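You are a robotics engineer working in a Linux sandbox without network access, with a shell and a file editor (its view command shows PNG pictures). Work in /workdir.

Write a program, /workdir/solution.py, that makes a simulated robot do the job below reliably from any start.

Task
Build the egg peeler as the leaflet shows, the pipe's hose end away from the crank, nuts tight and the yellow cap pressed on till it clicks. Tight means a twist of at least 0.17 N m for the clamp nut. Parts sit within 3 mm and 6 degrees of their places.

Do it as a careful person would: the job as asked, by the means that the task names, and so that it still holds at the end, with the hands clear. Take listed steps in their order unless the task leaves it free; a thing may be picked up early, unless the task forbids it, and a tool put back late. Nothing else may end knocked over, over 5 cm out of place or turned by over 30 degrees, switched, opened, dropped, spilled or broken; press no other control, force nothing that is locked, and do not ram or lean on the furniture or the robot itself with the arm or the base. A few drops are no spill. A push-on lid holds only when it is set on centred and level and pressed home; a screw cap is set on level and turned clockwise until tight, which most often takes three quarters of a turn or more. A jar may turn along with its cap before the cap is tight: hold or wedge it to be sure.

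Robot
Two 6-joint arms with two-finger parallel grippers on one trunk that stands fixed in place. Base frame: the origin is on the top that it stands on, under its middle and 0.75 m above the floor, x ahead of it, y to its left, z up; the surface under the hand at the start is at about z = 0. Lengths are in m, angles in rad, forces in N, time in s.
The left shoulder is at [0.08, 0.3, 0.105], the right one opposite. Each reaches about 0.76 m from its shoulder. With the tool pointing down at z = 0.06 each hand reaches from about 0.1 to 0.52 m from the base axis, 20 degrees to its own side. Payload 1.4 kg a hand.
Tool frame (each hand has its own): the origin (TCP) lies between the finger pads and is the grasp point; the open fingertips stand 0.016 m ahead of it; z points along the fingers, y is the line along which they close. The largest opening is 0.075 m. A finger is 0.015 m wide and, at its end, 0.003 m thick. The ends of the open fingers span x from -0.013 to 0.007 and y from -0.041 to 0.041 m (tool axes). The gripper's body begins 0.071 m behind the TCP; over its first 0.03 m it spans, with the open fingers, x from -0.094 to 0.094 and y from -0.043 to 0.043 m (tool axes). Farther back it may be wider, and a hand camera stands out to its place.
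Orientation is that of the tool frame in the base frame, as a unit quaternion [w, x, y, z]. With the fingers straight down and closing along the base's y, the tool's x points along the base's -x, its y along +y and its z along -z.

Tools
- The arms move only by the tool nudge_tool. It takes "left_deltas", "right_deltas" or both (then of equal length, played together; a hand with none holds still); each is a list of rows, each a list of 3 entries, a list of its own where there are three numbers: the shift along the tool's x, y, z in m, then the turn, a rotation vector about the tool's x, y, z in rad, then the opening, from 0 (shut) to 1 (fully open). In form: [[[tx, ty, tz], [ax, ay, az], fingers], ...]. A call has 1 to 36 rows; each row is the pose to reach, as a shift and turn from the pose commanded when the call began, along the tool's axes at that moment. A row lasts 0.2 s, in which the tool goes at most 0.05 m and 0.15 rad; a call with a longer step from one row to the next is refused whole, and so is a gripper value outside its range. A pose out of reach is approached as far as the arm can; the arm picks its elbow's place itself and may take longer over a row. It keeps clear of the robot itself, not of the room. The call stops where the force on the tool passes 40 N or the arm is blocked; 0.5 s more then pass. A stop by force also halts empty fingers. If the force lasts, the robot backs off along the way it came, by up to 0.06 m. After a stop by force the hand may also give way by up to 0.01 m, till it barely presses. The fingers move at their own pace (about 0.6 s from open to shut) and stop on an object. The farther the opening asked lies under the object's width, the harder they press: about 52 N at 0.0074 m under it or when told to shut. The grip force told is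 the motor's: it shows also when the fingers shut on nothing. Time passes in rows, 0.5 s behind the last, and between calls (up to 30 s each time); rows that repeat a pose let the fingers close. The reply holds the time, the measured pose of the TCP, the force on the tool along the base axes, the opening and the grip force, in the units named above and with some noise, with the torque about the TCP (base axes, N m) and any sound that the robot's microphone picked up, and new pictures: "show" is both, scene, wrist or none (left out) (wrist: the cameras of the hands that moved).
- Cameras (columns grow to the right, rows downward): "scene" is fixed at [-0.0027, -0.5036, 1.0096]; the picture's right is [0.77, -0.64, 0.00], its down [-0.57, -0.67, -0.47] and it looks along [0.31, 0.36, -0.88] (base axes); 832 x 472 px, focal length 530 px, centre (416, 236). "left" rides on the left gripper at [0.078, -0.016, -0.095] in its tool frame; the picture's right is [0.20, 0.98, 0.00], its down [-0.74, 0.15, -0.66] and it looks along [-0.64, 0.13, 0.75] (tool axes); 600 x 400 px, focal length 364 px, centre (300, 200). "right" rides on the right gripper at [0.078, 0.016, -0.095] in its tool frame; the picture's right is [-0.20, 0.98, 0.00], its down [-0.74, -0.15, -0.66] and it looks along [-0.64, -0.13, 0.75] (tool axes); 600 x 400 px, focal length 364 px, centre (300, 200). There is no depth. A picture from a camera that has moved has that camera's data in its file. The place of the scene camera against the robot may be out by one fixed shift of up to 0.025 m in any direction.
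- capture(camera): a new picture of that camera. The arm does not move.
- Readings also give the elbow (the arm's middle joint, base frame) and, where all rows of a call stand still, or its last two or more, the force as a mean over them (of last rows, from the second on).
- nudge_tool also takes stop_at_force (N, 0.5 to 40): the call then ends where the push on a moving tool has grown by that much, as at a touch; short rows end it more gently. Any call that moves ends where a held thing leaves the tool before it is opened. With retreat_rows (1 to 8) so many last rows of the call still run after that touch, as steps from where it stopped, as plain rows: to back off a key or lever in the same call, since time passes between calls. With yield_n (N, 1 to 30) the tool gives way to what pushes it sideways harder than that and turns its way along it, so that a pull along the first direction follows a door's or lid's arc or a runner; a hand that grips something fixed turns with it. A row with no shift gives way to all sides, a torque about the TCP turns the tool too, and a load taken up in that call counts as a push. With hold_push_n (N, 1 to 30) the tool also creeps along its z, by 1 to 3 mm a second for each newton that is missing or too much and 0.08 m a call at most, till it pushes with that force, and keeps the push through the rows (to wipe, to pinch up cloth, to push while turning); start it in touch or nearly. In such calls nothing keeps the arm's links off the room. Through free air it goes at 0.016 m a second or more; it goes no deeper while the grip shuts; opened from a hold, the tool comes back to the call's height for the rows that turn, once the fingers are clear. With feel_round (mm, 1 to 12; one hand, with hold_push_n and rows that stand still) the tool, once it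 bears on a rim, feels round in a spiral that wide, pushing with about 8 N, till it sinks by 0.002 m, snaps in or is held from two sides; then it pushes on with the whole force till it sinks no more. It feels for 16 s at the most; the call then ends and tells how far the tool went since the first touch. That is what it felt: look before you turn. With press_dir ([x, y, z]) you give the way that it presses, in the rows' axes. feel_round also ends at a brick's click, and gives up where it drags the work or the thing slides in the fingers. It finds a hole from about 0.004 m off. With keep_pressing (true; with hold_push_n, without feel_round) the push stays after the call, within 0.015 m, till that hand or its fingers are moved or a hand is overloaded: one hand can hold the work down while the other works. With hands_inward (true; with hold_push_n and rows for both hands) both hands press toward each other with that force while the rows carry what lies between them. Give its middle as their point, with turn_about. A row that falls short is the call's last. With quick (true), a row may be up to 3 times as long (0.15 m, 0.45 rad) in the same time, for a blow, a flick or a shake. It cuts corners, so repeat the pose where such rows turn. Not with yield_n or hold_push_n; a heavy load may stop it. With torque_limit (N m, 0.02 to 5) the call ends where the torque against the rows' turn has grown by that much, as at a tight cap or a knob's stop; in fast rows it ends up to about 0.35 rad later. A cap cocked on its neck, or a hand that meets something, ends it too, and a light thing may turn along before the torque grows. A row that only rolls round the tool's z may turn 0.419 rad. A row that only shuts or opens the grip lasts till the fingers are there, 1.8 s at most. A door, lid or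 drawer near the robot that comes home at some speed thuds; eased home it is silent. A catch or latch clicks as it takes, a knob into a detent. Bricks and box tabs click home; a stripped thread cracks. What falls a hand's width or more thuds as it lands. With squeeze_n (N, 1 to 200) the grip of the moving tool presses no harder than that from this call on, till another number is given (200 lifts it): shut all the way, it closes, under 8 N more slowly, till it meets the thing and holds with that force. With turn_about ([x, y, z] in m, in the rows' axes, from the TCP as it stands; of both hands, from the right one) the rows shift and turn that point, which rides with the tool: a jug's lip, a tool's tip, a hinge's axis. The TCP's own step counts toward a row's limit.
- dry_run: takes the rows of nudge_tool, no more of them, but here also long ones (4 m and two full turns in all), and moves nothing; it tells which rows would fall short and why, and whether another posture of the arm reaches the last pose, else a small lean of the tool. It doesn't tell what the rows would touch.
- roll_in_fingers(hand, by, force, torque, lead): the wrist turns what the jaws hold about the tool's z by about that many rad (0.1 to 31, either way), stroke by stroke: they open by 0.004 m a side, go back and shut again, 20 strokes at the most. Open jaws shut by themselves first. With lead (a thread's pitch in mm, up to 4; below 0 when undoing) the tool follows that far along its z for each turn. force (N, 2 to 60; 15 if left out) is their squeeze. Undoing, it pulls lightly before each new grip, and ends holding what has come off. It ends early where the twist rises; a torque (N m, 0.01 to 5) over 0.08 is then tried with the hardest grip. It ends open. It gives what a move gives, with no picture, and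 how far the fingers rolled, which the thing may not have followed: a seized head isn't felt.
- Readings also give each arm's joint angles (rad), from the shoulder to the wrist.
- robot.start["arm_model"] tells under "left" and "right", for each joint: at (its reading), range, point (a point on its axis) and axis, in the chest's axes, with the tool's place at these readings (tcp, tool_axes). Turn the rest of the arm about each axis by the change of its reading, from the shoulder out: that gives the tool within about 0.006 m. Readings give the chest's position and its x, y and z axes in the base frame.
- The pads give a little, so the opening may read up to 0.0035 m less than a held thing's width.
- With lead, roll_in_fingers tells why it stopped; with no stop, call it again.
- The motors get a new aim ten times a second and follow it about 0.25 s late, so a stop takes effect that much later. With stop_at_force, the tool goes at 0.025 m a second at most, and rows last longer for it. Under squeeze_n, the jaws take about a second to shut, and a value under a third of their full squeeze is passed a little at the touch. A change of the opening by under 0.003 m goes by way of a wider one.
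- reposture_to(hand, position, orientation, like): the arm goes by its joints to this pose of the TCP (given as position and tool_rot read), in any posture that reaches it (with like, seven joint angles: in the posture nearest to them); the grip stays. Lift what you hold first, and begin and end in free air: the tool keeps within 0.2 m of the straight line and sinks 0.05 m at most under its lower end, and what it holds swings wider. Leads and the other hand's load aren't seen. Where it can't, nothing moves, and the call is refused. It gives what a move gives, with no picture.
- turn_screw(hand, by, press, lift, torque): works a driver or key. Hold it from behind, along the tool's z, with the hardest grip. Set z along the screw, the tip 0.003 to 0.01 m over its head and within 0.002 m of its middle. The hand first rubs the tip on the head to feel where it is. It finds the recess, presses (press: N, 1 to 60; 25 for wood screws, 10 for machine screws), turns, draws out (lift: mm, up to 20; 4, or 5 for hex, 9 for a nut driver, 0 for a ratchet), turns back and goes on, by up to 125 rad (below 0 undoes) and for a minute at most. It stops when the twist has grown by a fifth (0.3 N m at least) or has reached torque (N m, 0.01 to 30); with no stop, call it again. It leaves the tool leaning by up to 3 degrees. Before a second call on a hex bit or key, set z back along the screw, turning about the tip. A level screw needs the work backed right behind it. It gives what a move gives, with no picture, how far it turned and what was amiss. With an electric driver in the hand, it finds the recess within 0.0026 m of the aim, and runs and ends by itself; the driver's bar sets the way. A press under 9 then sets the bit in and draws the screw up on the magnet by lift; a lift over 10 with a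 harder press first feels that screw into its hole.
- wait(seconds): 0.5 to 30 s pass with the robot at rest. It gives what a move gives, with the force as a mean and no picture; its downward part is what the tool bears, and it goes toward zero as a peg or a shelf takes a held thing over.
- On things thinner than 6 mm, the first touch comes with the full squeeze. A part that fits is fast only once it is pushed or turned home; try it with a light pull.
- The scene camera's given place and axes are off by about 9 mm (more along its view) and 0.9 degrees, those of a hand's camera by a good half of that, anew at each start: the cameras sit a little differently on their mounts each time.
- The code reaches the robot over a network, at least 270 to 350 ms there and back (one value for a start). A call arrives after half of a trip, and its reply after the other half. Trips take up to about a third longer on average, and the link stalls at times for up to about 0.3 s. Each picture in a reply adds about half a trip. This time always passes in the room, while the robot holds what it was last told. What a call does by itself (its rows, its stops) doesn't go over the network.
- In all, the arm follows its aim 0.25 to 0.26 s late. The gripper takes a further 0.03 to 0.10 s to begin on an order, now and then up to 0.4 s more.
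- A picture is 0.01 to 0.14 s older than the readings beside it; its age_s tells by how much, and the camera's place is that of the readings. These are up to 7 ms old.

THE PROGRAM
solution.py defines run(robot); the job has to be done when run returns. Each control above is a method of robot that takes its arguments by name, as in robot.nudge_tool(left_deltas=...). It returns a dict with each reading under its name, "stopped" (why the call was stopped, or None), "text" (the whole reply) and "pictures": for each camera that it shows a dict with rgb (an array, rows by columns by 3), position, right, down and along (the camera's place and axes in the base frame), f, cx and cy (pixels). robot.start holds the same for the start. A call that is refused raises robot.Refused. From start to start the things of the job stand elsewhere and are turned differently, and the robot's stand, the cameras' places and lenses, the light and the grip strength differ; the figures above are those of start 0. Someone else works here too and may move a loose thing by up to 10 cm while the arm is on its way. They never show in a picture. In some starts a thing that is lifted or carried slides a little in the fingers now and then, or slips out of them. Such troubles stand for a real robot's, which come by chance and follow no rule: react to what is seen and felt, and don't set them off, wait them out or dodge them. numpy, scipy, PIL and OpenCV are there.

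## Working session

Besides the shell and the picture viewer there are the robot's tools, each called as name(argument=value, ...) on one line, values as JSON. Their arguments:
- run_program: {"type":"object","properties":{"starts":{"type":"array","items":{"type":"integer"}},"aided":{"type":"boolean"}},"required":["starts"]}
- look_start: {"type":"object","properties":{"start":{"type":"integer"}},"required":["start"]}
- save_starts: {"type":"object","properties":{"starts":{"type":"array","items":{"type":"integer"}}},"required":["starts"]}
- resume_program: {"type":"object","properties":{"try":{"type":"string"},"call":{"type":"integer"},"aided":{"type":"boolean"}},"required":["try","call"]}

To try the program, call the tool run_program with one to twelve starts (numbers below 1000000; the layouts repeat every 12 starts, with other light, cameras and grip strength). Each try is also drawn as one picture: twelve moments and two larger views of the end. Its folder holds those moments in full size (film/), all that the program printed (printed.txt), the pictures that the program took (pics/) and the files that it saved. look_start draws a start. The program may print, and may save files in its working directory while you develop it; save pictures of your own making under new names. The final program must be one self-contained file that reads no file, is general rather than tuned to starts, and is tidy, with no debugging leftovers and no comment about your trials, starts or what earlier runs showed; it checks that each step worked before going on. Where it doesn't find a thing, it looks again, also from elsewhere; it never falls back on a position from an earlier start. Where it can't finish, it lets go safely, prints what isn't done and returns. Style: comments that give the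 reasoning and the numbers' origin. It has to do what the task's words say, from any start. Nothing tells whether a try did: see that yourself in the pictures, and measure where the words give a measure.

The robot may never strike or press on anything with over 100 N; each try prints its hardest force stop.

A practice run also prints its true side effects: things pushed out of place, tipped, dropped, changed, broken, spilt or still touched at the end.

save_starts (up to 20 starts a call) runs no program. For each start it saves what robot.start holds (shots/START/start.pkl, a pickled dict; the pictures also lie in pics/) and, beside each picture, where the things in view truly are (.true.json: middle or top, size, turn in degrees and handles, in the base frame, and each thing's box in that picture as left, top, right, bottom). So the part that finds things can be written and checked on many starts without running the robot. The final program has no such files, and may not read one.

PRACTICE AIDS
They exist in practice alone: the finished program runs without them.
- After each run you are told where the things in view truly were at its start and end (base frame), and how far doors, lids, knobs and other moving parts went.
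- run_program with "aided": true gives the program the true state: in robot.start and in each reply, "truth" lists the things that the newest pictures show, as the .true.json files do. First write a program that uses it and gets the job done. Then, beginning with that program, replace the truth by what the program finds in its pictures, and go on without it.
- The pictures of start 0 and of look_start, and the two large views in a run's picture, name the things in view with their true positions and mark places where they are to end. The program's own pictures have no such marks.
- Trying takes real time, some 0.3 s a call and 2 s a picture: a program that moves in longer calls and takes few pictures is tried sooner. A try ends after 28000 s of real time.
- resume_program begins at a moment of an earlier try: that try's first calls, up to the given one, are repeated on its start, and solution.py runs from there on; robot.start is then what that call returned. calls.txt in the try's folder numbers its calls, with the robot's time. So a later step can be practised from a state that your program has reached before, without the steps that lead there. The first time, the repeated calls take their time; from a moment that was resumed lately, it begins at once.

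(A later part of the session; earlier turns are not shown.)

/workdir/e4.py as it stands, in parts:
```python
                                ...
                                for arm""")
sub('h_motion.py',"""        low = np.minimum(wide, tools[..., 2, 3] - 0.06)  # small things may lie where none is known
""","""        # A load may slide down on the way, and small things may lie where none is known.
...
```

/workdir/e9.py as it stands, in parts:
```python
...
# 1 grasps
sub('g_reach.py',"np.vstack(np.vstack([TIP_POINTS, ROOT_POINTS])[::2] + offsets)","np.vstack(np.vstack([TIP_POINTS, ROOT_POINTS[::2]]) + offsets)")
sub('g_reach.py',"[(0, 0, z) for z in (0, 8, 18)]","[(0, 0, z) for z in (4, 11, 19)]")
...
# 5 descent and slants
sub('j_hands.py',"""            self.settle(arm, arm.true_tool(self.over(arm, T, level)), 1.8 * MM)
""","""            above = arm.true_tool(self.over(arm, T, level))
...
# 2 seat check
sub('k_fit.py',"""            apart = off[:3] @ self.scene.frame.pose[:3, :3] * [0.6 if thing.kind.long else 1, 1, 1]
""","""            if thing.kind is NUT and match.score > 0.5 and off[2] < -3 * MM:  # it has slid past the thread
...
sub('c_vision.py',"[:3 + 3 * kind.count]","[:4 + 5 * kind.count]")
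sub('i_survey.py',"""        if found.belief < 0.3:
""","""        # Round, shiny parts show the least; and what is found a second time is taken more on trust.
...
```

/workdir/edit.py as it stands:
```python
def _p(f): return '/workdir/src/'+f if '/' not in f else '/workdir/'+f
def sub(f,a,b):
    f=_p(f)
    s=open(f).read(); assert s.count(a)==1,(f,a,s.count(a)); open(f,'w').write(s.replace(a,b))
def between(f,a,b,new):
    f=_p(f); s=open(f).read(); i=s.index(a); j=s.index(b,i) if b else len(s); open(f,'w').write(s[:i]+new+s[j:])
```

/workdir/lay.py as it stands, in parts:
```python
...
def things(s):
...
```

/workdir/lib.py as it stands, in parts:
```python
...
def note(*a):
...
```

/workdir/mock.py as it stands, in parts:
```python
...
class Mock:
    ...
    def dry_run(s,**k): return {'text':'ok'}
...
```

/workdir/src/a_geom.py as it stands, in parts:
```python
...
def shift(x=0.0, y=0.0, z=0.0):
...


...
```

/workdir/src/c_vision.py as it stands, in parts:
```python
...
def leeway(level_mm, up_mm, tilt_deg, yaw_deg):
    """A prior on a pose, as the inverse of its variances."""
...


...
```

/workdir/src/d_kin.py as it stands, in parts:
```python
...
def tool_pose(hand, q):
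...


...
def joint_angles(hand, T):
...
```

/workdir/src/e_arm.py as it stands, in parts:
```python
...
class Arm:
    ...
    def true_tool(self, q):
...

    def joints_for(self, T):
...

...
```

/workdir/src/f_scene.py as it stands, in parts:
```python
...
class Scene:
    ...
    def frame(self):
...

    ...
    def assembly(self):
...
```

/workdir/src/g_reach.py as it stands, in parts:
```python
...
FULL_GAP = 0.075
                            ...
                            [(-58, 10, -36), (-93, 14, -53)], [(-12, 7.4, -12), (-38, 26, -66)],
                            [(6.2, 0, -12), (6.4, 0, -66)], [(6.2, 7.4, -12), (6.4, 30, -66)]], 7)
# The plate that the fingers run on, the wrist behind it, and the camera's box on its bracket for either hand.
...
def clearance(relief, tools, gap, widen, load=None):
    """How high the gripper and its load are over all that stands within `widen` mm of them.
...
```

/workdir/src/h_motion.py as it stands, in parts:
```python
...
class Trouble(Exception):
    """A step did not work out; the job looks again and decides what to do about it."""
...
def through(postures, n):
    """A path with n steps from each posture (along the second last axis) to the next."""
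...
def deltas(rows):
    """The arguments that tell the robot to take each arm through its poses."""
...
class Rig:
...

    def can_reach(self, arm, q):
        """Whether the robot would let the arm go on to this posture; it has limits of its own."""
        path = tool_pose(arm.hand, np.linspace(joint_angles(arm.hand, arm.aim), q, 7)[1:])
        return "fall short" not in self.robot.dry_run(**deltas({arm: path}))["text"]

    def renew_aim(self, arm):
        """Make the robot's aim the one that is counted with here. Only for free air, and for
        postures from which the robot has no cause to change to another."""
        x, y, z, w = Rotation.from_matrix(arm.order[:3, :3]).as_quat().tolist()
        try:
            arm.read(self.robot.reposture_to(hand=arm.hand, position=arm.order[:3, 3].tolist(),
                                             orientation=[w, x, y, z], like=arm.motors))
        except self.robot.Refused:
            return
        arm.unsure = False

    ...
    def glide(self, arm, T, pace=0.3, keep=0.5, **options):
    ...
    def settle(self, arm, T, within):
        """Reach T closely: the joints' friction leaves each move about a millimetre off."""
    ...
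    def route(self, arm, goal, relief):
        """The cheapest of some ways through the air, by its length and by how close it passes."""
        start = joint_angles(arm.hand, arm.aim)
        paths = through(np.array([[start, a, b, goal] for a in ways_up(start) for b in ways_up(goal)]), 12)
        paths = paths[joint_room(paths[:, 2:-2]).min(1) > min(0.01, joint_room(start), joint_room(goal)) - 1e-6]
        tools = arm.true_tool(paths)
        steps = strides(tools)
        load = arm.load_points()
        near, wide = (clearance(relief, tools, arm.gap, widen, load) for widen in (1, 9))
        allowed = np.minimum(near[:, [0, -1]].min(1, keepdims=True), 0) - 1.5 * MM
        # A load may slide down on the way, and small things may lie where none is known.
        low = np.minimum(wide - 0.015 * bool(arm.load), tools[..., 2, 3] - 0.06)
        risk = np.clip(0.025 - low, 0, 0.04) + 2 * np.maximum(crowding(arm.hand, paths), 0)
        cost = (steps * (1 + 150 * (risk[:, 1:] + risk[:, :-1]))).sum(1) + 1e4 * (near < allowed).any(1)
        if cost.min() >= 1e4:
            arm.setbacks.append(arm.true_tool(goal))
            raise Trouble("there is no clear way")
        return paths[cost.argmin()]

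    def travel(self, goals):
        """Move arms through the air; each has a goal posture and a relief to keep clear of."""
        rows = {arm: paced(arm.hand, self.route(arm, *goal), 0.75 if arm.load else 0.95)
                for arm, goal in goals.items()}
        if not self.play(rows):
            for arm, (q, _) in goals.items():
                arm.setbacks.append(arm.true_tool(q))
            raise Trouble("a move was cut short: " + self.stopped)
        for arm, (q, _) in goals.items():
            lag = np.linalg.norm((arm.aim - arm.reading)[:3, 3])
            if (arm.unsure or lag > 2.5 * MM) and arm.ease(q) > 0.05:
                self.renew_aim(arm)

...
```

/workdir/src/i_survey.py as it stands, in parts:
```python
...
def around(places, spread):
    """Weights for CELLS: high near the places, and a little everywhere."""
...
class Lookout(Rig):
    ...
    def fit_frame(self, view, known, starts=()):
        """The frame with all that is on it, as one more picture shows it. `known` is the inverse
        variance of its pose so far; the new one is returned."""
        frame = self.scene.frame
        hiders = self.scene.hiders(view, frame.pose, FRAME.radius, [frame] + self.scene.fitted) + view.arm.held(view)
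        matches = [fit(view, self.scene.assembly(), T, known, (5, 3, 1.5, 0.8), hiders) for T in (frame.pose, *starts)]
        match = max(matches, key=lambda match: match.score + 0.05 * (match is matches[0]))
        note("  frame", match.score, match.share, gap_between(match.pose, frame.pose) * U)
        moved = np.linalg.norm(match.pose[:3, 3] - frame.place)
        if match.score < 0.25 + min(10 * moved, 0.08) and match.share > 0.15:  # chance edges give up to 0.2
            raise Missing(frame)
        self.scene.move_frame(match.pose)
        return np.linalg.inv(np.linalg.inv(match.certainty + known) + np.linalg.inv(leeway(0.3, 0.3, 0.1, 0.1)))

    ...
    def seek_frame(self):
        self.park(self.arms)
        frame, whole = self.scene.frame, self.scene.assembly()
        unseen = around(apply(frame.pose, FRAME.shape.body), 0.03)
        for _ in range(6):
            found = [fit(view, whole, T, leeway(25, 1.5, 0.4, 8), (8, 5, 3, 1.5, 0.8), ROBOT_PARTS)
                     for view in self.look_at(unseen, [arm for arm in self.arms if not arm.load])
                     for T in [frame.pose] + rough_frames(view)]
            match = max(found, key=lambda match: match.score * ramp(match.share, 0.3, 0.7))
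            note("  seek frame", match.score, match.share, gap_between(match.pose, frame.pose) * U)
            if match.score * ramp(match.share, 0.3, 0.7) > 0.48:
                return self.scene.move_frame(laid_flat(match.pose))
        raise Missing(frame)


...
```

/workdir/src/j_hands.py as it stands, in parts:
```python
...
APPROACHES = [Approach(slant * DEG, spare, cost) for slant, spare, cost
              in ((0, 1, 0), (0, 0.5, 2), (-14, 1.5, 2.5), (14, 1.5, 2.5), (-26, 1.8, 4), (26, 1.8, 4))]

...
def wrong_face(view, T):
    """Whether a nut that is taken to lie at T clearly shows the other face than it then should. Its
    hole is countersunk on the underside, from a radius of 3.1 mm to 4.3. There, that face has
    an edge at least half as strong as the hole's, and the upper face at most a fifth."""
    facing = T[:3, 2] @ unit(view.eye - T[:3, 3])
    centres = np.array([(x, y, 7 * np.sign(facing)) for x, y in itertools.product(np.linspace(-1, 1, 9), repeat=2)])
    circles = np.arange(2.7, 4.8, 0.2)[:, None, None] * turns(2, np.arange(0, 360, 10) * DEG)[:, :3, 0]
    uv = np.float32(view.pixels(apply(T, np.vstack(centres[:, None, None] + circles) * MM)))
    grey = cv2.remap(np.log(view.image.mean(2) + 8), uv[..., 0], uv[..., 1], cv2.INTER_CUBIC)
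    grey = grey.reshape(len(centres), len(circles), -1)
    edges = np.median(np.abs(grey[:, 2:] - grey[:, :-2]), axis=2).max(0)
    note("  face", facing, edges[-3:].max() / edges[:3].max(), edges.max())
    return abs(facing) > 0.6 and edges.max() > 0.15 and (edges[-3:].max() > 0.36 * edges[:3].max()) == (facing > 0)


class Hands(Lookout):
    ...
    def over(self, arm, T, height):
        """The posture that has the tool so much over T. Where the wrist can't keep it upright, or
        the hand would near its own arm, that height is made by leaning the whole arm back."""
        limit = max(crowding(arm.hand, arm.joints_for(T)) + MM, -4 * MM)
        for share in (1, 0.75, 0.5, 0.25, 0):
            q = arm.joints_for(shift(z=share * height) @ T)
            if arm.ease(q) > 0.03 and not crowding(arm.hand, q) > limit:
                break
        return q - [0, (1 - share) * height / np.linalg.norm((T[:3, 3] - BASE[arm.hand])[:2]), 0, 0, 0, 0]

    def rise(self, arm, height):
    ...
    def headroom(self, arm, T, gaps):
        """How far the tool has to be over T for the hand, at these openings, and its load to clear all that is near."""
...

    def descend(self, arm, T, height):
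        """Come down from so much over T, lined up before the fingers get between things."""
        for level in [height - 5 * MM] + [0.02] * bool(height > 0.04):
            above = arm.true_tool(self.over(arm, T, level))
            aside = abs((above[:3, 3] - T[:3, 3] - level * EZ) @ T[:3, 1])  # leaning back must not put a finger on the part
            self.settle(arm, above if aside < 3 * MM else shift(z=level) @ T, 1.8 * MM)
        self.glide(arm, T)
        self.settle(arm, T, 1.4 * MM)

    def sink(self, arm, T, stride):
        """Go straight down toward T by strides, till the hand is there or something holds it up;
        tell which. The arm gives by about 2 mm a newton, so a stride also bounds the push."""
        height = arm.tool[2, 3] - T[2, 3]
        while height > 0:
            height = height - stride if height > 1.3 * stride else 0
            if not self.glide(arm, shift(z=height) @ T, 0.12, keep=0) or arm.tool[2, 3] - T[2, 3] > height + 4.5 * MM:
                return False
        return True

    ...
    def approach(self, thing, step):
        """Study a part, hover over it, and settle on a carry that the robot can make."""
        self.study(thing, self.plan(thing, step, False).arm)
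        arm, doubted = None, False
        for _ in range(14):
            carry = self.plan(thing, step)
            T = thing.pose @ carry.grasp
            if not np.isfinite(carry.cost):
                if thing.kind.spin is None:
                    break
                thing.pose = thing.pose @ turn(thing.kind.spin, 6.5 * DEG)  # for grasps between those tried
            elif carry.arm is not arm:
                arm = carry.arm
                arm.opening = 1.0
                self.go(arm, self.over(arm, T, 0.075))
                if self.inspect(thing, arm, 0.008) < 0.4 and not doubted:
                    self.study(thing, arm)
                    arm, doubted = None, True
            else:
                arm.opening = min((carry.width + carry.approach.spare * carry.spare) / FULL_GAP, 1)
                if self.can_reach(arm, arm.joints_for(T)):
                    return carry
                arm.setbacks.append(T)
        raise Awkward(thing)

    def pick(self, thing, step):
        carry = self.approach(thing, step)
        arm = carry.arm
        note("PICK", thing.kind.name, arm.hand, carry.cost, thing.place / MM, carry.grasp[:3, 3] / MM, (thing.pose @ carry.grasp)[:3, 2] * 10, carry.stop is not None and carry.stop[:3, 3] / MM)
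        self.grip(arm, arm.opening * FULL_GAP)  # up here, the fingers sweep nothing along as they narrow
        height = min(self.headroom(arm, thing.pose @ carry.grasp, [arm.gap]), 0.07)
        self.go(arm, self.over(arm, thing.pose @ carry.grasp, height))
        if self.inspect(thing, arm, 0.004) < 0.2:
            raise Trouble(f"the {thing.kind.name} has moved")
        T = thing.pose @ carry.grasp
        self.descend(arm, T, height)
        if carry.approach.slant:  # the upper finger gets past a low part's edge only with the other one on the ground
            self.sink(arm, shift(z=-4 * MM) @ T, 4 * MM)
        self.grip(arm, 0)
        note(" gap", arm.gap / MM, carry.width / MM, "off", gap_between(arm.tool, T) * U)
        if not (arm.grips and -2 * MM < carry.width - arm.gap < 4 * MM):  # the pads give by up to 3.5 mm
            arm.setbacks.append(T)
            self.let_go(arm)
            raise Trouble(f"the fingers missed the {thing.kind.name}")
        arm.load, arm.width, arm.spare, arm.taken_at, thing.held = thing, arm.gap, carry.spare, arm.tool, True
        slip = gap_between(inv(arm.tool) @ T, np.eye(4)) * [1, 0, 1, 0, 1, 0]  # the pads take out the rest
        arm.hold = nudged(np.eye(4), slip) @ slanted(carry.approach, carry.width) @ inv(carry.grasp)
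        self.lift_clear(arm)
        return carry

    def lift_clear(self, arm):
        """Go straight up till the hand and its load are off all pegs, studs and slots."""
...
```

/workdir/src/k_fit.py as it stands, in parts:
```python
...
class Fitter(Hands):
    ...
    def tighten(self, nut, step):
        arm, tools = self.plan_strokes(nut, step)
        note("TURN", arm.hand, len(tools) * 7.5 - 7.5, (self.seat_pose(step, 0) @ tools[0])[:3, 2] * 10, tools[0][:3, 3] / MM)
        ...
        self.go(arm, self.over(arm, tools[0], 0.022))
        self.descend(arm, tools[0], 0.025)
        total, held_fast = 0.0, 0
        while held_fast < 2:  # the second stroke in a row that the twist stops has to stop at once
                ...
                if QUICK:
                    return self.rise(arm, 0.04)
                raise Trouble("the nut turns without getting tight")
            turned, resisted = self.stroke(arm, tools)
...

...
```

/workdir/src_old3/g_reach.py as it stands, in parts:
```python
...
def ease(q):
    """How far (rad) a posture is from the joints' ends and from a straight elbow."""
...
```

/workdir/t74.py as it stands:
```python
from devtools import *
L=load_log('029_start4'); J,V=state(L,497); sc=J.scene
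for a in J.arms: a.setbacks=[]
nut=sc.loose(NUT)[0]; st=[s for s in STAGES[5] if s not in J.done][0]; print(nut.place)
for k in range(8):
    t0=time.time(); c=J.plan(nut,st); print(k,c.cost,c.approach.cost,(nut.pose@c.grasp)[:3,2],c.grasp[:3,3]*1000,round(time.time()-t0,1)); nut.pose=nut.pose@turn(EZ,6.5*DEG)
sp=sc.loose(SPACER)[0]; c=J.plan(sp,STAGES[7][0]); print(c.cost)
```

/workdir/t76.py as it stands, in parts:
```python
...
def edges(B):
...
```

```bash
cd /workdir; cp -r src src_old10; python t74.py; cat > e10.py <<'EOF'
from edit import *
sub('g_reach.py',"""[(6.2, 0, -12), (6.4, 0, -66)], [(6.2, 7.4, -12), (6.4, 30, -66)]], 7)""",
"""[(6.2, 0, -12), (6.4, 0, -66)], [(6.2, 7.4, -12), (6.4, 30, -66)],
                            [(6.2, 4, -26), (6.4, 10, -66)], [(6.2, 9, -33), (6.4, 20, -66)]], 7)""")
sub('h_motion.py',"""        near, wide = (clearance(relief, tools, arm.gap, widen, load) for widen in (1, 9))
""","""        gaps = [arm.gap] if arm.load else {round(gap, 2) for gap in (arm.gap, arm.opening * FULL_GAP)}
        near, wide = (np.min([clearance(relief, tools, gap, widen, load) for gap in gaps], axis=0) for widen in (1, 12))
""")
sub('h_motion.py',"{round(gap, 2) for gap in (arm.gap, arm.opening * FULL_GAP)}","{round(gap, 3) for gap in (arm.gap, arm.opening * FULL_GAP)}")
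sub('h_motion.py',"(1 + 150 * (risk","(1 + 300 * (risk")
sub('h_motion.py',"""            if (arm.unsure or lag > 2.5 * MM) and arm.ease(q) > 0.05:
""","""            if lag > 0.025 and not arm.unsure:
                arm.unsure = True
                raise Trouble("something holds the hand back")
            if (arm.unsure or lag > 2.5 * MM) and arm.ease(q) > 0.05:
""")
between('h_motion.py',"    def can_reach","    def renew_aim",'''    def can_reach(self, arm, postures):
        """Whether the robot would let the arm go on through these postures; it has limits of its own."""
        path = tool_pose(arm.hand, through(np.array([joint_angles(arm.hand, arm.aim), *postures]), 3)[1:])
        return "fall short" not in self.robot.dry_run(**deltas({arm: path}))["text"]

''')
between('i_survey.py',"        matches = [fit(view, self.scene.assembly(), T, known","        note(\"  frame\"",'''        matches = [fit(view, self.scene.assembly(), T, known, (5, 3, 1.5, 0.8), hiders) for T in (frame.pose, *starts)]
        match = max(matches, key=lambda match: match.score + 0.05 * (match is matches[0]))
        if match.score < 0.5:  # a load can shift the arm in its play by 2 mm, unseen by the motors
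            freer = fit(view, self.scene.assembly(), match.pose, known / 8, (5, 3, 1.5, 0.8), hiders)
            if freer.score > match.score + 0.1:
                match, known = freer, known / 8
''')
sub('i_survey.py',"""        for _ in range(6):
            found = [fit(view, whole, T, leeway(25""","""        for round_ in range(10):
            if round_ == 4:  # it is not near where it was
                unseen = around([frame.place], 0.15)
            found = [fit(view, whole, T, leeway(25""")
sub('j_hands.py',"(-14, 1.5, 2.5), (14, 1.5, 2.5), (-26, 1.8, 4), (26, 1.8, 4))]","(-12, 1.4, 2.5), (12, 1.4, 2.5), (-21, 1.5, 4), (21, 1.5, 4))]")
sub('j_hands.py',"+ MM, -4 * MM)\n        for share","+ MM, -12 * MM)\n        for share")
between('j_hands.py',"    def descend","    def sink",'''    def way_down(self, arm, T, height, square=True):
        """Tool poses that lead from so much over T to T, lined up before the fingers get between
        things. Pads that are square to a leaning part stay in their planes for the last 45 mm."""
        y, way = T[:3, 1], []
        for level in [height - 5 * MM] + [0.02] * bool(height > 0.04):
            below = shift(*square * min(level, 0.045) * y[2] * (y[2] * EZ - y) / (1 - y[2] ** 2)) @ T
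            above = arm.true_tool(self.over(arm, below, level))
            aside = abs((above[:3, 3] - below[:3, 3] - level * EZ) @ y)  # leaning back must not put a finger on the part
            way.append(above if aside < 3 * MM else shift(z=level) @ below)
        return np.array([*way, T])

    def descend(self, arm, way):
        for T in way[:-1]:
            self.settle(arm, T, 1.8 * MM)
        self.glide(arm, way[-1])
        self.settle(arm, way[-1], 1.4 * MM)

''')
sub('j_hands.py',"""                if self.can_reach(arm, arm.joints_for(T)):
                    return carry
""","""                height = min(self.headroom(arm, T, [arm.opening * FULL_GAP]), 0.07)
                way = arm.joints_for(self.way_down(arm, T, height, not carry.approach.slant))
                if np.isfinite(way).all() and self.can_reach(arm, way):
                    return carry, height
""")
sub('j_hands.py','''and settle on a carry that the robot can make."""''','''and settle on a carry that the robot can make, and on the
        height from which the hand is to come down for it."""''')
sub('j_hands.py',"        carry = self.approach(thing, step)\n","        carry, height = self.approach(thing, step)\n")
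sub('j_hands.py',"        height = min(self.headroom(arm, thing.pose @ carry.grasp, [arm.gap]), 0.07)\n","")
sub('j_hands.py',"        self.descend(arm, T, height)\n","        self.descend(arm, self.way_down(arm, T, height, not carry.approach.slant))\n")
sub('j_hands.py','''    note("  face", facing, edges[-3:].max() / edges[:3].max(), edges.max())\n''','''    note("  face", facing, edges[-3:].max() / (edges[:3].max() + 1e-9), edges.max())\n''')
sub('k_fit.py',"        self.descend(arm, tools[0], 0.025)\n","        self.descend(arm, self.way_down(arm, tools[0], 0.025))\n")
sub('k_fit.py',"return self.rise(arm, 0.04)","return self.lift_clear(arm)")
sub('k_fit.py',"        self.rise(arm, 0.04)\n        nut.seat","        self.lift_clear(arm)\n        nut.seat")
EOF
python e10.py; python t74.py
```

```text
[ 0.66 -0.24  0.01]
0 8.43417160581285 2.5 [ 0.39  0.41 -0.82] [-3.5  -4.27 12.71] 0.3
1 9.260517686754543 2.5 [ 0.35  0.44 -0.83] [-3.5  -4.27 12.71] 0.3
2 8.842191246819025 2.5 [ 0.41  0.39 -0.82] [-4.48 -3.22 12.71] 0.2
3 8.169941235705267 2.5 [ 0.36  0.43 -0.83] [-4.48 -3.22 12.71] 0.2
4 14.247919020157612 2.5 [ 0.42  0.38 -0.82] [-5.16 -1.95 12.71] 0.3
5 7.921116722968748 2.5 [ 0.38  0.42 -0.83] [-5.16 -1.95 12.71] 0.3
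6 16.14664290252411 4 [ 0.39  0.51 -0.76] [-6.97 -2.75 14.15] 0.2
7 8.33182259144275 2.5 [ 0.39  0.41 -0.82] [-5.49 -0.54 12.71] 0.3
1.5008881644018879
[ 0.66 -0.24  0.01]
0 10.637988356390814 2.5 [ 0.36  0.42 -0.83] [-3.11 -4.2  12.43] 0.3
1 12.334305275899943 4 [ 0.46  0.41 -0.79] [-4.94 -4.42 13.6 ] 0.3
2 12.336024220011918 4 [ 0.41  0.45 -0.79] [-4.94 -4.42 13.6 ] 0.3
3 12.631655385332838 4 [ 0.47  0.39 -0.79] [-5.91 -2.99 13.6 ] 0.3
4 12.335750105776237 4 [ 0.42  0.44 -0.79] [-5.91 -2.99 13.6 ] 0.2
5 8.697935515125856 2.5 [ 0.34  0.43 -0.83] [-4.79 -2.09 12.43] 0.2
6 12.335248970765775 4 [ 0.44  0.43 -0.79] [-6.48 -1.36 13.6 ] 0.2
7 8.034835757760922 2.5 [ 0.36  0.42 -0.83] [-5.17 -0.78 12.43] 0.2
1.5008881644018879
```

```bash
cd /workdir; python - <<'EOF'
from edit import *
sub('j_hands.py',"(-12, 1.4, 2.5), (12, 1.4, 2.5), (-21, 1.5, 4), (21, 1.5, 4))]","(-14, 1.5, 2.5), (14, 1.5, 2.5), (-22, 1.5, 4), (22, 1.5, 4))]")
EOF
python t74.py | cut -c1-40; (python mock.py q 3 0 4 > m1.txt 2>&1 &); python mock.py q 8 2 11; sleep 5; cat m1.txt
```

```text
[ 0.66 -0.24  0.01]
0 8.43417160581285 2.5 [ 0.39  0.41 -0.8
1 9.260517686754543 2.5 [ 0.35  0.44 -0.
2 8.842191246819025 2.5 [ 0.41  0.39 -0.
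3 8.169941235705267 2.5 [ 0.36  0.43 -0.
4 12.406584855352666 4 [ 0.44  0.44 -0.7
5 7.921116722968748 2.5 [ 0.38  0.42 -0.
6 12.405956691318709 4 [ 0.45  0.42 -0.7
7 8.33182259144275 2.5 [ 0.39  0.41 -0.8
1.5008881644018879
== 8 lack ['spindle cap']
panL0 bloL1 bloL2 rolL0 rolL4 claL1 claR2 nutL2 tl135.0 nutL2 tl135.0 nutR3 tl135.0 nutR4 tl135.0 guaL1 guaR1 spaL0 wheR1 capL1 pipL2 | t 1316 calls 613 cpu 46
== 2 lack []
panL0 bloL0 bloL1 rolL0 rolL5 claL0 claR0 nutR2 tl135.0 nutR2 tl135.0 nutL2 tl135.0 nutL4 tl135.0 guaR1 spaR0 wheR1 capR1 pipL3 | t 1335 calls 613 cpu 45
== 11 lack ['spindle cap']
panL0 bloL0 bloL2 rolL0 rolL5 claL0 claL2 nutL2 tl105.0 nutL2 tr90.0 nutR3 tl135.0 nutR7> nutL2 tl120.0 guaR2 guaL4 spaL0 wheR1 capL1 pipL0 | t 1429 calls 646 cpu 47
== 3 lack ['spindle cap']
panL4> panR0 bloR0 bloR1 rolL4 rolL5 claR0 nutR2 tr135.0 nutR2 tr135.0 nutR3 tr82.5 nutR6 tr45.0 guaR1 guaR3 spaR4 wheR2 capL3 pipL6> pipR2 | t 1435 calls 662 cpu 59
== 0 lack ['spindle cap']
panL0 bloL0 bloL8 rolL0 rolL6 claR0 claR2 nutR2 tr135.0 nutR3 tl135.0 nutL3 tr82.5 nutL6 tl105.0 guaR1 guaR3 spaR0 wheR3 capL1 pipL0 | t 1349 calls 619 cpu 49
```

```bash
cd /workdir; cat solution.py; grep -n "way_down" src/*.py | head; cat devtools.py | head -120
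```

```text
import sys; sys.path.insert(0,'/workdir')
from devtools import *
def run(robot): drive(robot,quick=0)
src/j_hands.py:179:    def way_down(self, arm, T, height, square=True):
src/j_hands.py:245:                way = arm.joints_for(self.way_down(arm, T, height, not carry.approach.slant))
src/j_hands.py:260:        self.descend(arm, self.way_down(arm, T, height, not carry.approach.slant))
src/k_fit.py:258:        self.descend(arm, self.way_down(arm, tools[0], 0.025))
from lib import *
OFF={'drive roller':14,'idle roller':3.5,'spray pipe':-15.7}
def true_centre(th):
    k=th.kind; c={'bearing clamp':(0,0,12),'crank wheel':(0,0,10)}.get(k.name,(OFF.get(k.name,0),0,0)); return apply(th.pose,np.array(c)*MM)
def report(sc,TR):
    used=set(); out=[]
    for th in sc.things:
        if th.kind not in PARTS: out.append(f'{th.kind.name[:4]}{th.belief:.2f}@{th.place[0]*1000:.0f},{th.place[1]*1000:.0f},{heading(th.pose[:,0])/DEG:.0f}'); continue
        c=true_centre(th); C=[(np.linalg.norm(c-t['centre']),i) for i,t in enumerate(TR) if t['name']==th.kind.name]
        d,i=min(C) if C else (9,-1); nm=th.kind.name.split()[-1][:4]
        if d<0.02: used.add(i); out.append(f'{nm}{th.belief:.2f}'+(f'({d*1000:.0f})' if d>0.004 else ''))
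        else: out.append(f'!!{nm}{th.belief:.2f}@{c[0]*1000:.0f},{c[1]*1000:.0f},{c[2]*1000:.0f}')
    print('  ',' '.join(out)); print('   MISSED',[(t['name'],t['centre']) for i,t in enumerate(TR) if i not in used and t['name'] in KINDS and 'frame' not in t['name']],'lack',[k.name for k in sc.missing(PARTS)])
class Spy:
    """wraps the robot: keeps replies"""
    def __init__(s,r): s._r=r; s.start=r.start; s.Refused=r.Refused; s.log=[r.start]; s.n=0
    def __getattr__(s,n):
        f=getattr(s._r,n)
        def g(**kw):
            r=f(**kw); s.n+=n!='dry_run'; r['call']=(s.n,n,{k:v for k,v in kw.items() if 'deltas' not in k}); s.log.append(r); return r
        return g
import io
class _P(pickle.Pickler):
    def persistent_id(s,o):
        if isinstance(o,Kind): return ('k',o.name)
        if isinstance(o,Shape):
            for k in KINDS.values():
                if k.shape is o: return ('s',k.name)
            for h,x in FITTED_TRAYS.items():
                if x is o: return ('t',h)
        if isinstance(o,(Spy,Fake)): return ('r',0)
        if isinstance(o,(View,Overhead,Relief)): return ('n',0)
class _U(pickle.Unpickler):
    def persistent_load(s,p): return {'k':lambda:KINDS[p[1]],'s':lambda:KINDS[p[1]].shape,'t':lambda:FITTED_TRAYS[p[1]],'r':lambda:s.robot,'n':lambda:None}[p[0]]()
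def save_job(J,f):
    with open(f,'wb') as o: _P(o).dump(J)
def open_job(f,robot):
    with open(f,'rb') as o: u=_U(o); u.robot=robot; J=u.load()
    for a in J.arms: a.__dict__.setdefault('setbacks',[]); a.__dict__.setdefault('width',0.)
    for p in J.viewpoints.values(): p.__dict__.setdefault('freshness',np.ones(len(p.postures)))
    return J
def views_of(L,J):
    V=[]
    for r in L[1:]:
        for arm in J.arms:
            if arm.hand in r.get('pictures',{}): arm.read(r); V.append(View(r['pictures'][arm.hand],arm,arm.joints,arm.gap)); V[-1].n=r['call'][0]
    return V
import traceback
def short_trace(e):
    fr=traceback.extract_tb(e.__traceback__); print('EXC',repr(e)[:300],' < '.join(f'{f.name}:{f.lineno}' for f in fr[::-1][:5]),'|',fr[-1].line)
def resumed(robot,f,n):
    robot=Spy(robot); robot.n=n; J=open_job('/workdir/runs/'+f,robot); return robot,J
def mark(J,name=None):
    save_job(J,f'job{J.robot.n}.pkl'); print('MARK',J.robot.n,name or '')
def last_truth(robot,name):
    for r in robot.log[::-1]:
        T=[t for t in r.get('truth',[]) if name in t['name']]
        if T: return [(t['centre'],t['yaw'],t.get('tilt')) for t in T]
def dump(robot): pickle.dump(robot.log,open('log.pkl','wb'))
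import lib, copy as _copy
class Spy2(Spy):
    """also snapshots the job at every picture, keeps pictures as JPEG, logs notes to a file"""
    job=None
    def __getattr__(s,n):
        f=getattr(s._r,n)
        def g(**kw):
            r=f(**kw); s.n+=n!='dry_run'; q=dict(r); q['call']=(s.n,n,{k:(v if 'deltas' not in k else (len(v),v[-1])) for k,v in kw.items()}); s.t=r.get('t',getattr(s,'t',0))
            if r.get('pictures'):
                q['pictures']={h:dict(p,rgb=cv2.imencode('.jpg',p['rgb'],[cv2.IMWRITE_JPEG_QUALITY,96,cv2.IMWRITE_JPEG_SAMPLING_FACTOR,cv2.IMWRITE_JPEG_SAMPLING_FACTOR_444])[1]) for h,p in r['pictures'].items()}
                J=_copy.copy(s.job); J.viewpoints={}; J.pictures=None; J.sightings=[]; b=io.BytesIO(); _P(b).dump(J); q['job']=b.getvalue()
            if r.get('heard') or (r.get('stopped') and 'torque' not in r['stopped'] and 'amount asked' not in r['stopped']): lib.note('   !',r.get('heard') or '',(r.get('stopped') or '')[:150])
            q['aims']={a.hand:a.aim for a in s.job.arms}; q['rows']={k:v for k,v in kw.items() if 'deltas' in k}; s.write(q); s.last=r; return r
        return g
    def write(s,q):
        with open('log.pkl','ab') as f: pickle.dump(q,f)
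ALLSTEPS=[st for steps in STAGES for st in steps]
_pid=_P.persistent_id; _pl=_U.persistent_load
_P.persistent_id=lambda s,o: ('st',ALLSTEPS.index(o)) if isinstance(o,Step) else _pid(s,o)
_U.persistent_load=lambda s,p: ALLSTEPS[p[1]] if p[0]=='st' else _pl(s,p)
def state(L,n,back=0):
    """job and views at the last picture call <= n"""
    r=[r for r in L[1:] if 'job' in r and r['call'][0]<=n][-1-back]; u=_U(io.BytesIO(r['job'])); u.robot=None; J=u.load(); V=[]
    for arm in J.arms:
        arm.read(r)
        if arm.hand in r['pictures']: V.append(View(dict(r['pictures'][arm.hand],rgb=cv2.imdecode(r['pictures'][arm.hand]['rgb'],1)),arm,arm.joints,arm.gap))
    J.reply=r
    return J,V
def load_log(run):
    f=open(glob.glob(f'/workdir/runs/{run}/log.pkl')[0],'rb'); L=[]
    while True:
        try: L.append(pickle.load(f))
        except Exception: return L[0] if isinstance(L[0],list) else L
def drive(robot,quick=0,stages=None,final=True,then=None):
    spy=Spy2(robot); out=open('notes.txt','w',buffering=1); brief=[]; lib.QUICK=quick
    def note_(*a):
        s=' '.join((f'{x:.2f}' if isinstance(x,(float,np.floating)) else '['+' '.join(f'{y:.1f}' for y in x)+']' if isinstance(x,np.ndarray) else str(x)) for x in a)
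        out.write(f'{spy.n} {spy.__dict__.get("t",0):.0f} {s}\n')
        if a[0]=='TROUBLE': brief.append(f'{spy.n}:{str(a[1])[:70]}')
    lib.note=note_; t0=time.time()
    J=spy.job=Job(spy); spy.write({k:v for k,v in robot.start.items() if k!='pictures'})
    try:
        J.survey(); note_('SURVEYED',[(t.kind.name.split()[-1],int(t.place[0]*1000),int(t.place[1]*1000),round(t.belief,2)) for t in J.scene.things],'lack',[k.name for k in J.scene.missing(PARTS)])
        for i,steps in enumerate(STAGES):
        if then: then(J)
    except Exception as e:
        short_trace(e); out.write(traceback.format_exc())
    try:
        J.stand_clear()
        if final:
            for k in range(2): J.look_at(around(apply(J.scene.frame.pose,FRAME.shape.body),0.02),J.arms)
            J.park(J.arms)
    except Exception as e: short_trace(e)
    print('done',len(J.done),'calls',spy.n,'t',spy.t,'real',int(time.time()-t0),'|',' | '.join(brief)[:600])
```

run_program(starts=[27,32,12,14], aided=true)

```text
start 27: the program ran to its end; ended at 2862 s after 1121 calls; force stops 0; side effects: none; picture: runs/034_start27/film.png
truly, at the start (base frame, m): peeler frame middle [0.452, -0.1, 0.053], turned 94.0 degrees; shell pan middle [0.263, 0.173, 0.022], turned -17.0 degrees; bearing block middle [0.256, 0.049, 0.018], turned 167.0 degrees; bearing block middle [0.111, -0.133, 0.013], turned 66.0 degrees; drive roller middle [0.369, 0.208, 0.026], turned -90.0 degrees; idle roller middle [0.424, 0.219, 0.026], turned -90.0 degrees; spray pipe middle [0.481, 0.213, 0.028], turned -90.0 degrees; bearing clamp middle [0.277, -0.105, 0.032], turned 140.0 degrees; side guard middle [0.435, -0.37, 0.031], turned -90.0 degrees; bearing clamp middle [0.114, -0.465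, 0.032], turned 66.0 degrees; side guard middle [0.49, -0.37, 0.031], turned -90.0 degrees; spacer middle [0.192, -0.421, 0.01], turned 78.0 degrees; crank wheel middle [0.321, -0.398, 0.028], turned -83.0 degrees; clamp nut middle [0.378, -0.606, 0.007], turned -161.0 degrees; clamp nut middle [0.343, -0.563, 0.011], turned 177.0 degrees; clamp nut middle [0.301, -0.317, 0.015], turned -125.0 degrees
truly, at the end (base frame, m): peeler frame middle [0.452, -0.1, 0.053], turned 94.0 degrees; shell pan middle [0.454, -0.14, 0.03], turned 94.0 degrees; bearing block middle [0.46, -0.225, 0.063], turned 94.0 degrees; bearing block middle [0.449, -0.054, 0.063], turned -86.0 degrees; drive roller middle [0.466, -0.127, 0.063], turned 94.0 degrees; idle roller middle [0.442, -0.137, 0.063], turned 94.0 degrees; spray pipe middle [0.456, -0.153, 0.132], turned 94.0 degrees; bearing clamp middle [0.449, -0.055, 0.108], turned 94.0 degrees; side guard middle [0.489, -0.137, 0.081], turned -86.0 degrees; bearing clamp middle [0.461, -0.225, 0.108], turned 94.0 degrees; side guard middle [0.419, -0.143, 0.081], turned -86.0 degrees; crank wheel middle [0.457, 0.013, 0.094], turned 87.0 degrees; clamp nut middle [0.402, -0.058, 0.093], turned -99.0 degrees; clamp nut middle [0.496, -0.052, 0.093], turned -52.0 degrees; clamp nut middle [0.507, -0.222, 0.093], turned -51.0 degrees; clamp nut middle [0.413, -0.228, 0.093], turned -142.0 degrees
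done 17 calls 1096 t 2862.2 real 2523 | 105:the bearing block is not where it was

start 32: the program ran to its end; ended at 2343 s after 899 calls; force stops 0; side effects: none; picture: runs/034_start32/film.png
truly, at the start (base frame, m): peeler frame middle [0.321, 0.164, 0.053], turned -89.0 degrees; shell pan middle [0.154, 0.501, 0.019], turned 0.0 degrees; bearing block middle [0.175, 0.373, 0.018], turned 135.0 degrees; bearing block middle [0.469, 0.216, 0.013], turned 70.0 degrees; drive roller middle [0.35, 0.468, 0.026], turned -86.0 degrees; idle roller middle [0.404, 0.482, 0.026], turned -85.0 degrees; spray pipe middle [0.47, 0.577, 0.015], turned -72.0 degrees; bearing clamp middle [0.49, 0.066, 0.032], turned -22.0 degrees; side guard middle [0.419, -0.113, 0.031], turned -90.0 degrees; bearing clamp middle [0.226, -0.345, 0.032], turned -62.0 degrees; side guard middle [0.474, -0.113, 0.031], turned -90.0 degrees; spacer middle [0.202, 0.245, 0.013], turned 137.0 degrees; crank wheel middle [0.463, -0.323, 0.024], turned -66.0 degrees; clamp nut middle [0.162, -0.065, 0.007], turned -131.0 degrees; clamp nut middle [0.235, -0.211, 0.015], turned -93.0 degrees; spindle cap middle [0.272, -0.165, 0.016], turned -29.0 degrees
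truly, at the end (base frame, m): peeler frame middle [0.321, 0.164, 0.053], turned -89.0 degrees; shell pan middle [0.319, 0.204, 0.03], turned -89.0 degrees; bearing block middle [0.317, 0.289, 0.063], turned 91.0 degrees; bearing block middle [0.322, 0.118, 0.063], turned 92.0 degrees; drive roller middle [0.306, 0.19, 0.063], turned -88.0 degrees; idle roller middle [0.333, 0.2, 0.063], turned -89.0 degrees; spray pipe middle [0.318, 0.22, 0.132], turned -88.0 degrees; bearing clamp middle [0.317, 0.29, 0.108], turned -89.0 degrees; side guard middle [0.354, 0.206, 0.081], turned -88.0 degrees; bearing clamp middle [0.321, 0.119, 0.108], turned 91.0 degrees; side guard middle [0.285, 0.204, 0.081], turned -89.0 degrees; crank wheel middle [0.31, 0.051, 0.094], turned -89.0 degrees; clamp nut middle [0.27, 0.288, 0.093], turned 140.0 degrees; clamp nut middle [0.364, 0.29, 0.093], turned -152.0 degrees; clamp nut middle [0.275, 0.118, 0.093], turned 155.0 degrees; clamp nut middle [0.369, 0.12, 0.093], turned -72.0 degrees
done 17 calls 881 t 2342.4 real 2064 |

start 12: the program ran to its end; ended at 2588 s after 1031 calls; force stops 0; side effects: none; picture: runs/034_start12/film.png
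truly, at the start (base frame, m): peeler frame middle [0.383, 0.065, 0.053], turned 176.0 degrees; shell pan middle [0.114, 0.478, 0.014], turned -31.0 degrees; bearing block middle [0.278, 0.402, 0.021], turned 6.0 degrees; bearing block middle [0.245, 0.201, 0.018], turned -122.0 degrees; drive roller middle [0.351, 0.334, 0.026], turned -95.0 degrees; idle roller middle [0.407, 0.339, 0.026], turned -95.0 degrees; spray pipe middle [0.463, 0.328, 0.028], turned -95.0 degrees; bearing clamp middle [0.36, -0.087, 0.032], turned -174.0 degrees; side guard middle [0.435, -0.22, 0.031], turned -90.0 degrees; bearing clamp middle [0.351, -0.44, 0.032], turned 102.0 degrees; side guard middle [0.49, -0.22, 0.031], turned -90.0 degrees; spacer middle [0.176, -0.447, 0.013], turned -59.0 degrees; crank wheel middle [0.583, -0.442, 0.02], turned 58.0 degrees; clamp nut middle [0.176, -0.402, 0.007], turned 164.0 degrees; clamp nut middle [0.396, -0.341, 0.015], turned 111.0 degrees; clamp nut middle [0.232, -0.126, 0.011], turned -174.0 degrees
truly, at the end (base frame, m): peeler frame middle [0.383, 0.065, 0.053], turned 176.0 degrees; shell pan middle [0.423, 0.063, 0.03], turned -4.0 degrees; bearing block middle [0.338, 0.069, 0.063], turned 176.0 degrees; bearing block middle [0.508, 0.057, 0.063], turned 176.0 degrees; drive roller middle [0.411, 0.078, 0.063], turned 176.0 degrees; idle roller middle [0.417, 0.05, 0.063], turned 176.0 degrees; spray pipe middle [0.438, 0.062, 0.132], turned 176.0 degrees; bearing clamp middle [0.508, 0.057, 0.108], turned 176.0 degrees; side guard middle [0.426, 0.097, 0.081], turned 176.0 degrees; bearing clamp middle [0.337, 0.068, 0.108], turned 176.0 degrees; side guard middle [0.42, 0.027, 0.081], turned 176.0 degrees; crank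 wheel middle [0.271, 0.086, 0.094], turned 176.0 degrees; clamp nut middle [0.341, 0.115, 0.093], turned -7.0 degrees; clamp nut middle [0.335, 0.021, 0.093], turned -19.0 degrees; clamp nut middle [0.504, 0.009, 0.093], turned 26.0 degrees; clamp nut middle [0.511, 0.103, 0.093], turned 55.0 degrees
done 17 calls 1010 t 2587.4 real 2361 | 28:no hand can take the shell pan | 297:the hand does not get where it should | 528:the clamp nut has moved | 544:the hand does not get where it should

start 14: the program ran to its end; ended at 2241 s after 854 calls; force stops 0; side effects: none; picture: runs/034_start14/film.png
truly, at the start (base frame, m): peeler frame middle [0.331, 0.107, 0.053], turned -100.0 degrees; shell pan middle [0.27, 0.375, 0.022], turned 39.0 degrees; bearing block middle [0.368, 0.578, 0.013], turned 95.0 degrees; bearing block middle [0.131, 0.153, 0.013], turned 131.0 degrees; drive roller middle [0.369, 0.408, 0.026], turned -90.0 degrees; idle roller middle [0.424, 0.418, 0.026], turned -90.0 degrees; spray pipe middle [0.569, 0.449, 0.009], turned 103.0 degrees; bearing clamp middle [0.315, -0.399, 0.032], turned -61.0 degrees; side guard middle [0.435, -0.17, 0.031], turned -90.0 degrees; bearing clamp middle [0.146, -0.013, 0.032], turned 169.0 degrees; side guard middle [0.49, -0.17, 0.031], turned -90.0 degrees; crank wheel middle [0.501, -0.381, 0.024], turned 43.0 degrees; clamp nut middle [0.383, -0.149, 0.015], turned 29.0 degrees; clamp nut middle [0.295, -0.206, 0.015], turned 171.0 degrees; clamp nut middle [0.36, -0.202, 0.015], turned 69.0 degrees; spindle cap middle [0.164, -0.102, 0.008], turned 101.0 degrees
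truly, at the end (base frame, m): peeler frame middle [0.33, 0.107, 0.053], turned -100.0 degrees; shell pan middle [0.336, 0.149, 0.03], turned -100.0 degrees; bearing block middle [0.321, 0.063, 0.063], turned 80.0 degrees; bearing block middle [0.35, 0.23, 0.063], turned -100.0 degrees; drive roller middle [0.32, 0.133, 0.063], turned -100.0 degrees; idle roller middle [0.348, 0.141, 0.063], turned -100.0 degrees; spray pipe middle [0.339, 0.161, 0.132], turned -99.0 degrees; bearing clamp middle [0.323, 0.062, 0.108], turned 80.0 degrees; side guard middle [0.371, 0.141, 0.081], turned -99.0 degrees; bearing clamp middle [0.35, 0.23, 0.108], turned -100.0 degrees; side guard middle [0.302, 0.152, 0.081], turned -100.0 degrees; spacer middle [0.297, -0.002, 0.061], turned 176.0 degrees; crank wheel middle [0.298, -0.002, 0.094], turned -99.0 degrees; clamp nut middle [0.368, 0.055, 0.093], turned 38.0 degrees; clamp nut middle [0.397, 0.222, 0.093], turned 66.0 degrees; clamp nut middle [0.305, 0.238, 0.093], turned -179.0 degrees
done 17 calls 835 t 2240.6 real 1968 |
```

```bash
cd /workdir; python summ.py 034 b | cut -c1-900; grep -h "TIGHT\|press\|! " runs/034_start*/notes.txt | cut -c1-170 | head -70
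```

```text
== 034_start12 survey 80s lack [] !!28:no hand can take the shell pan 
 275/714s clamp R3 !!297:the hand does not get where it should 
 525/1409s nut R3 !!528:the clamp nut has moved 
 535/1442s nut R4 !!544:the hand does not get where it should 
 944/2428s cap R1 d-0.1 [963:snap]  
 end 1002 2549
== 034_start14 survey 83s lack [] 
 762/2063s cap R1 d-1.1 [782:snap]  
 end 828 2210
== 034_start27 survey 146s lack [] 
 63/249s pan R0 d-0.9 ok0.93(2.4 2.1 -3.0) !!105:the bearing block is not where it was 
 999/2603s cap R4 d-1.8 [1020:snap]  
 end 1087 2824
== 034_start32 survey 143s lack [] 
 813/2194s cap L1 d0.1 [834:snap]  
 end 873 2315
431 1114 TIGHT 6.32
516 1382 TIGHT 6.37
647 1734 TIGHT 6.36
776 2054 TIGHT 6.46
962 2461   press 7 [-0.3 -0.7 6.5] [-4.0 -0.9 1.8 0.1 0.2 -0.0]  
963 2463    ! snap 
963 2463   press 10 [0.9 1.0 11.0] [-4.5 -0.8 0.5 -0.1 0.3 -0.0] snap 
371 952 TIGHT 6.29
447 1191 TIGHT 6.32
530 1446 TIGHT 6.28
606 1689 TIGHT 6.29
781 2108   press 7 [0.3 0.0 6.8] [-1.2 -0.1 1.0 0.2 0.3 -0.0]  
782 2110    ! snap 
782 2110   press 10 [-0.6 -0.1 9.1] [-0.8 -0.7 -0.6 0.0 0.5 -0.0] snap 
430 1171 TIGHT 6.34
505 1408 TIGHT 6.28
616 1707 TIGHT 6.42
808 2157 TIGHT 6.70
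1019 2651   press 7 [0.0 -1.0 8.3] [-1.5 0.8 -0.8 0.2 0.5 0.0]  
1020 2653    ! snap 
1020 2653   press 10 [1.1 0.7 9.4] [-2.5 1.7 -2.6 0.1 0.6 0.0] snap 
385 1006 TIGHT 6.31
464 1250 TIGHT 6.35
547 1508 TIGHT 6.31
633 1778 TIGHT 6.27
833 2231   press 7 [1.6 -1.4 8.0] [-1.5 -0.8 1.9 0.0 0.0 0.0]  
834 2233    ! snap 
834 2233   press 10 [0.0 -0.2 9.8] [-1.4 -0.1 0.3 -0.0 0.1 0.0] snap 
```

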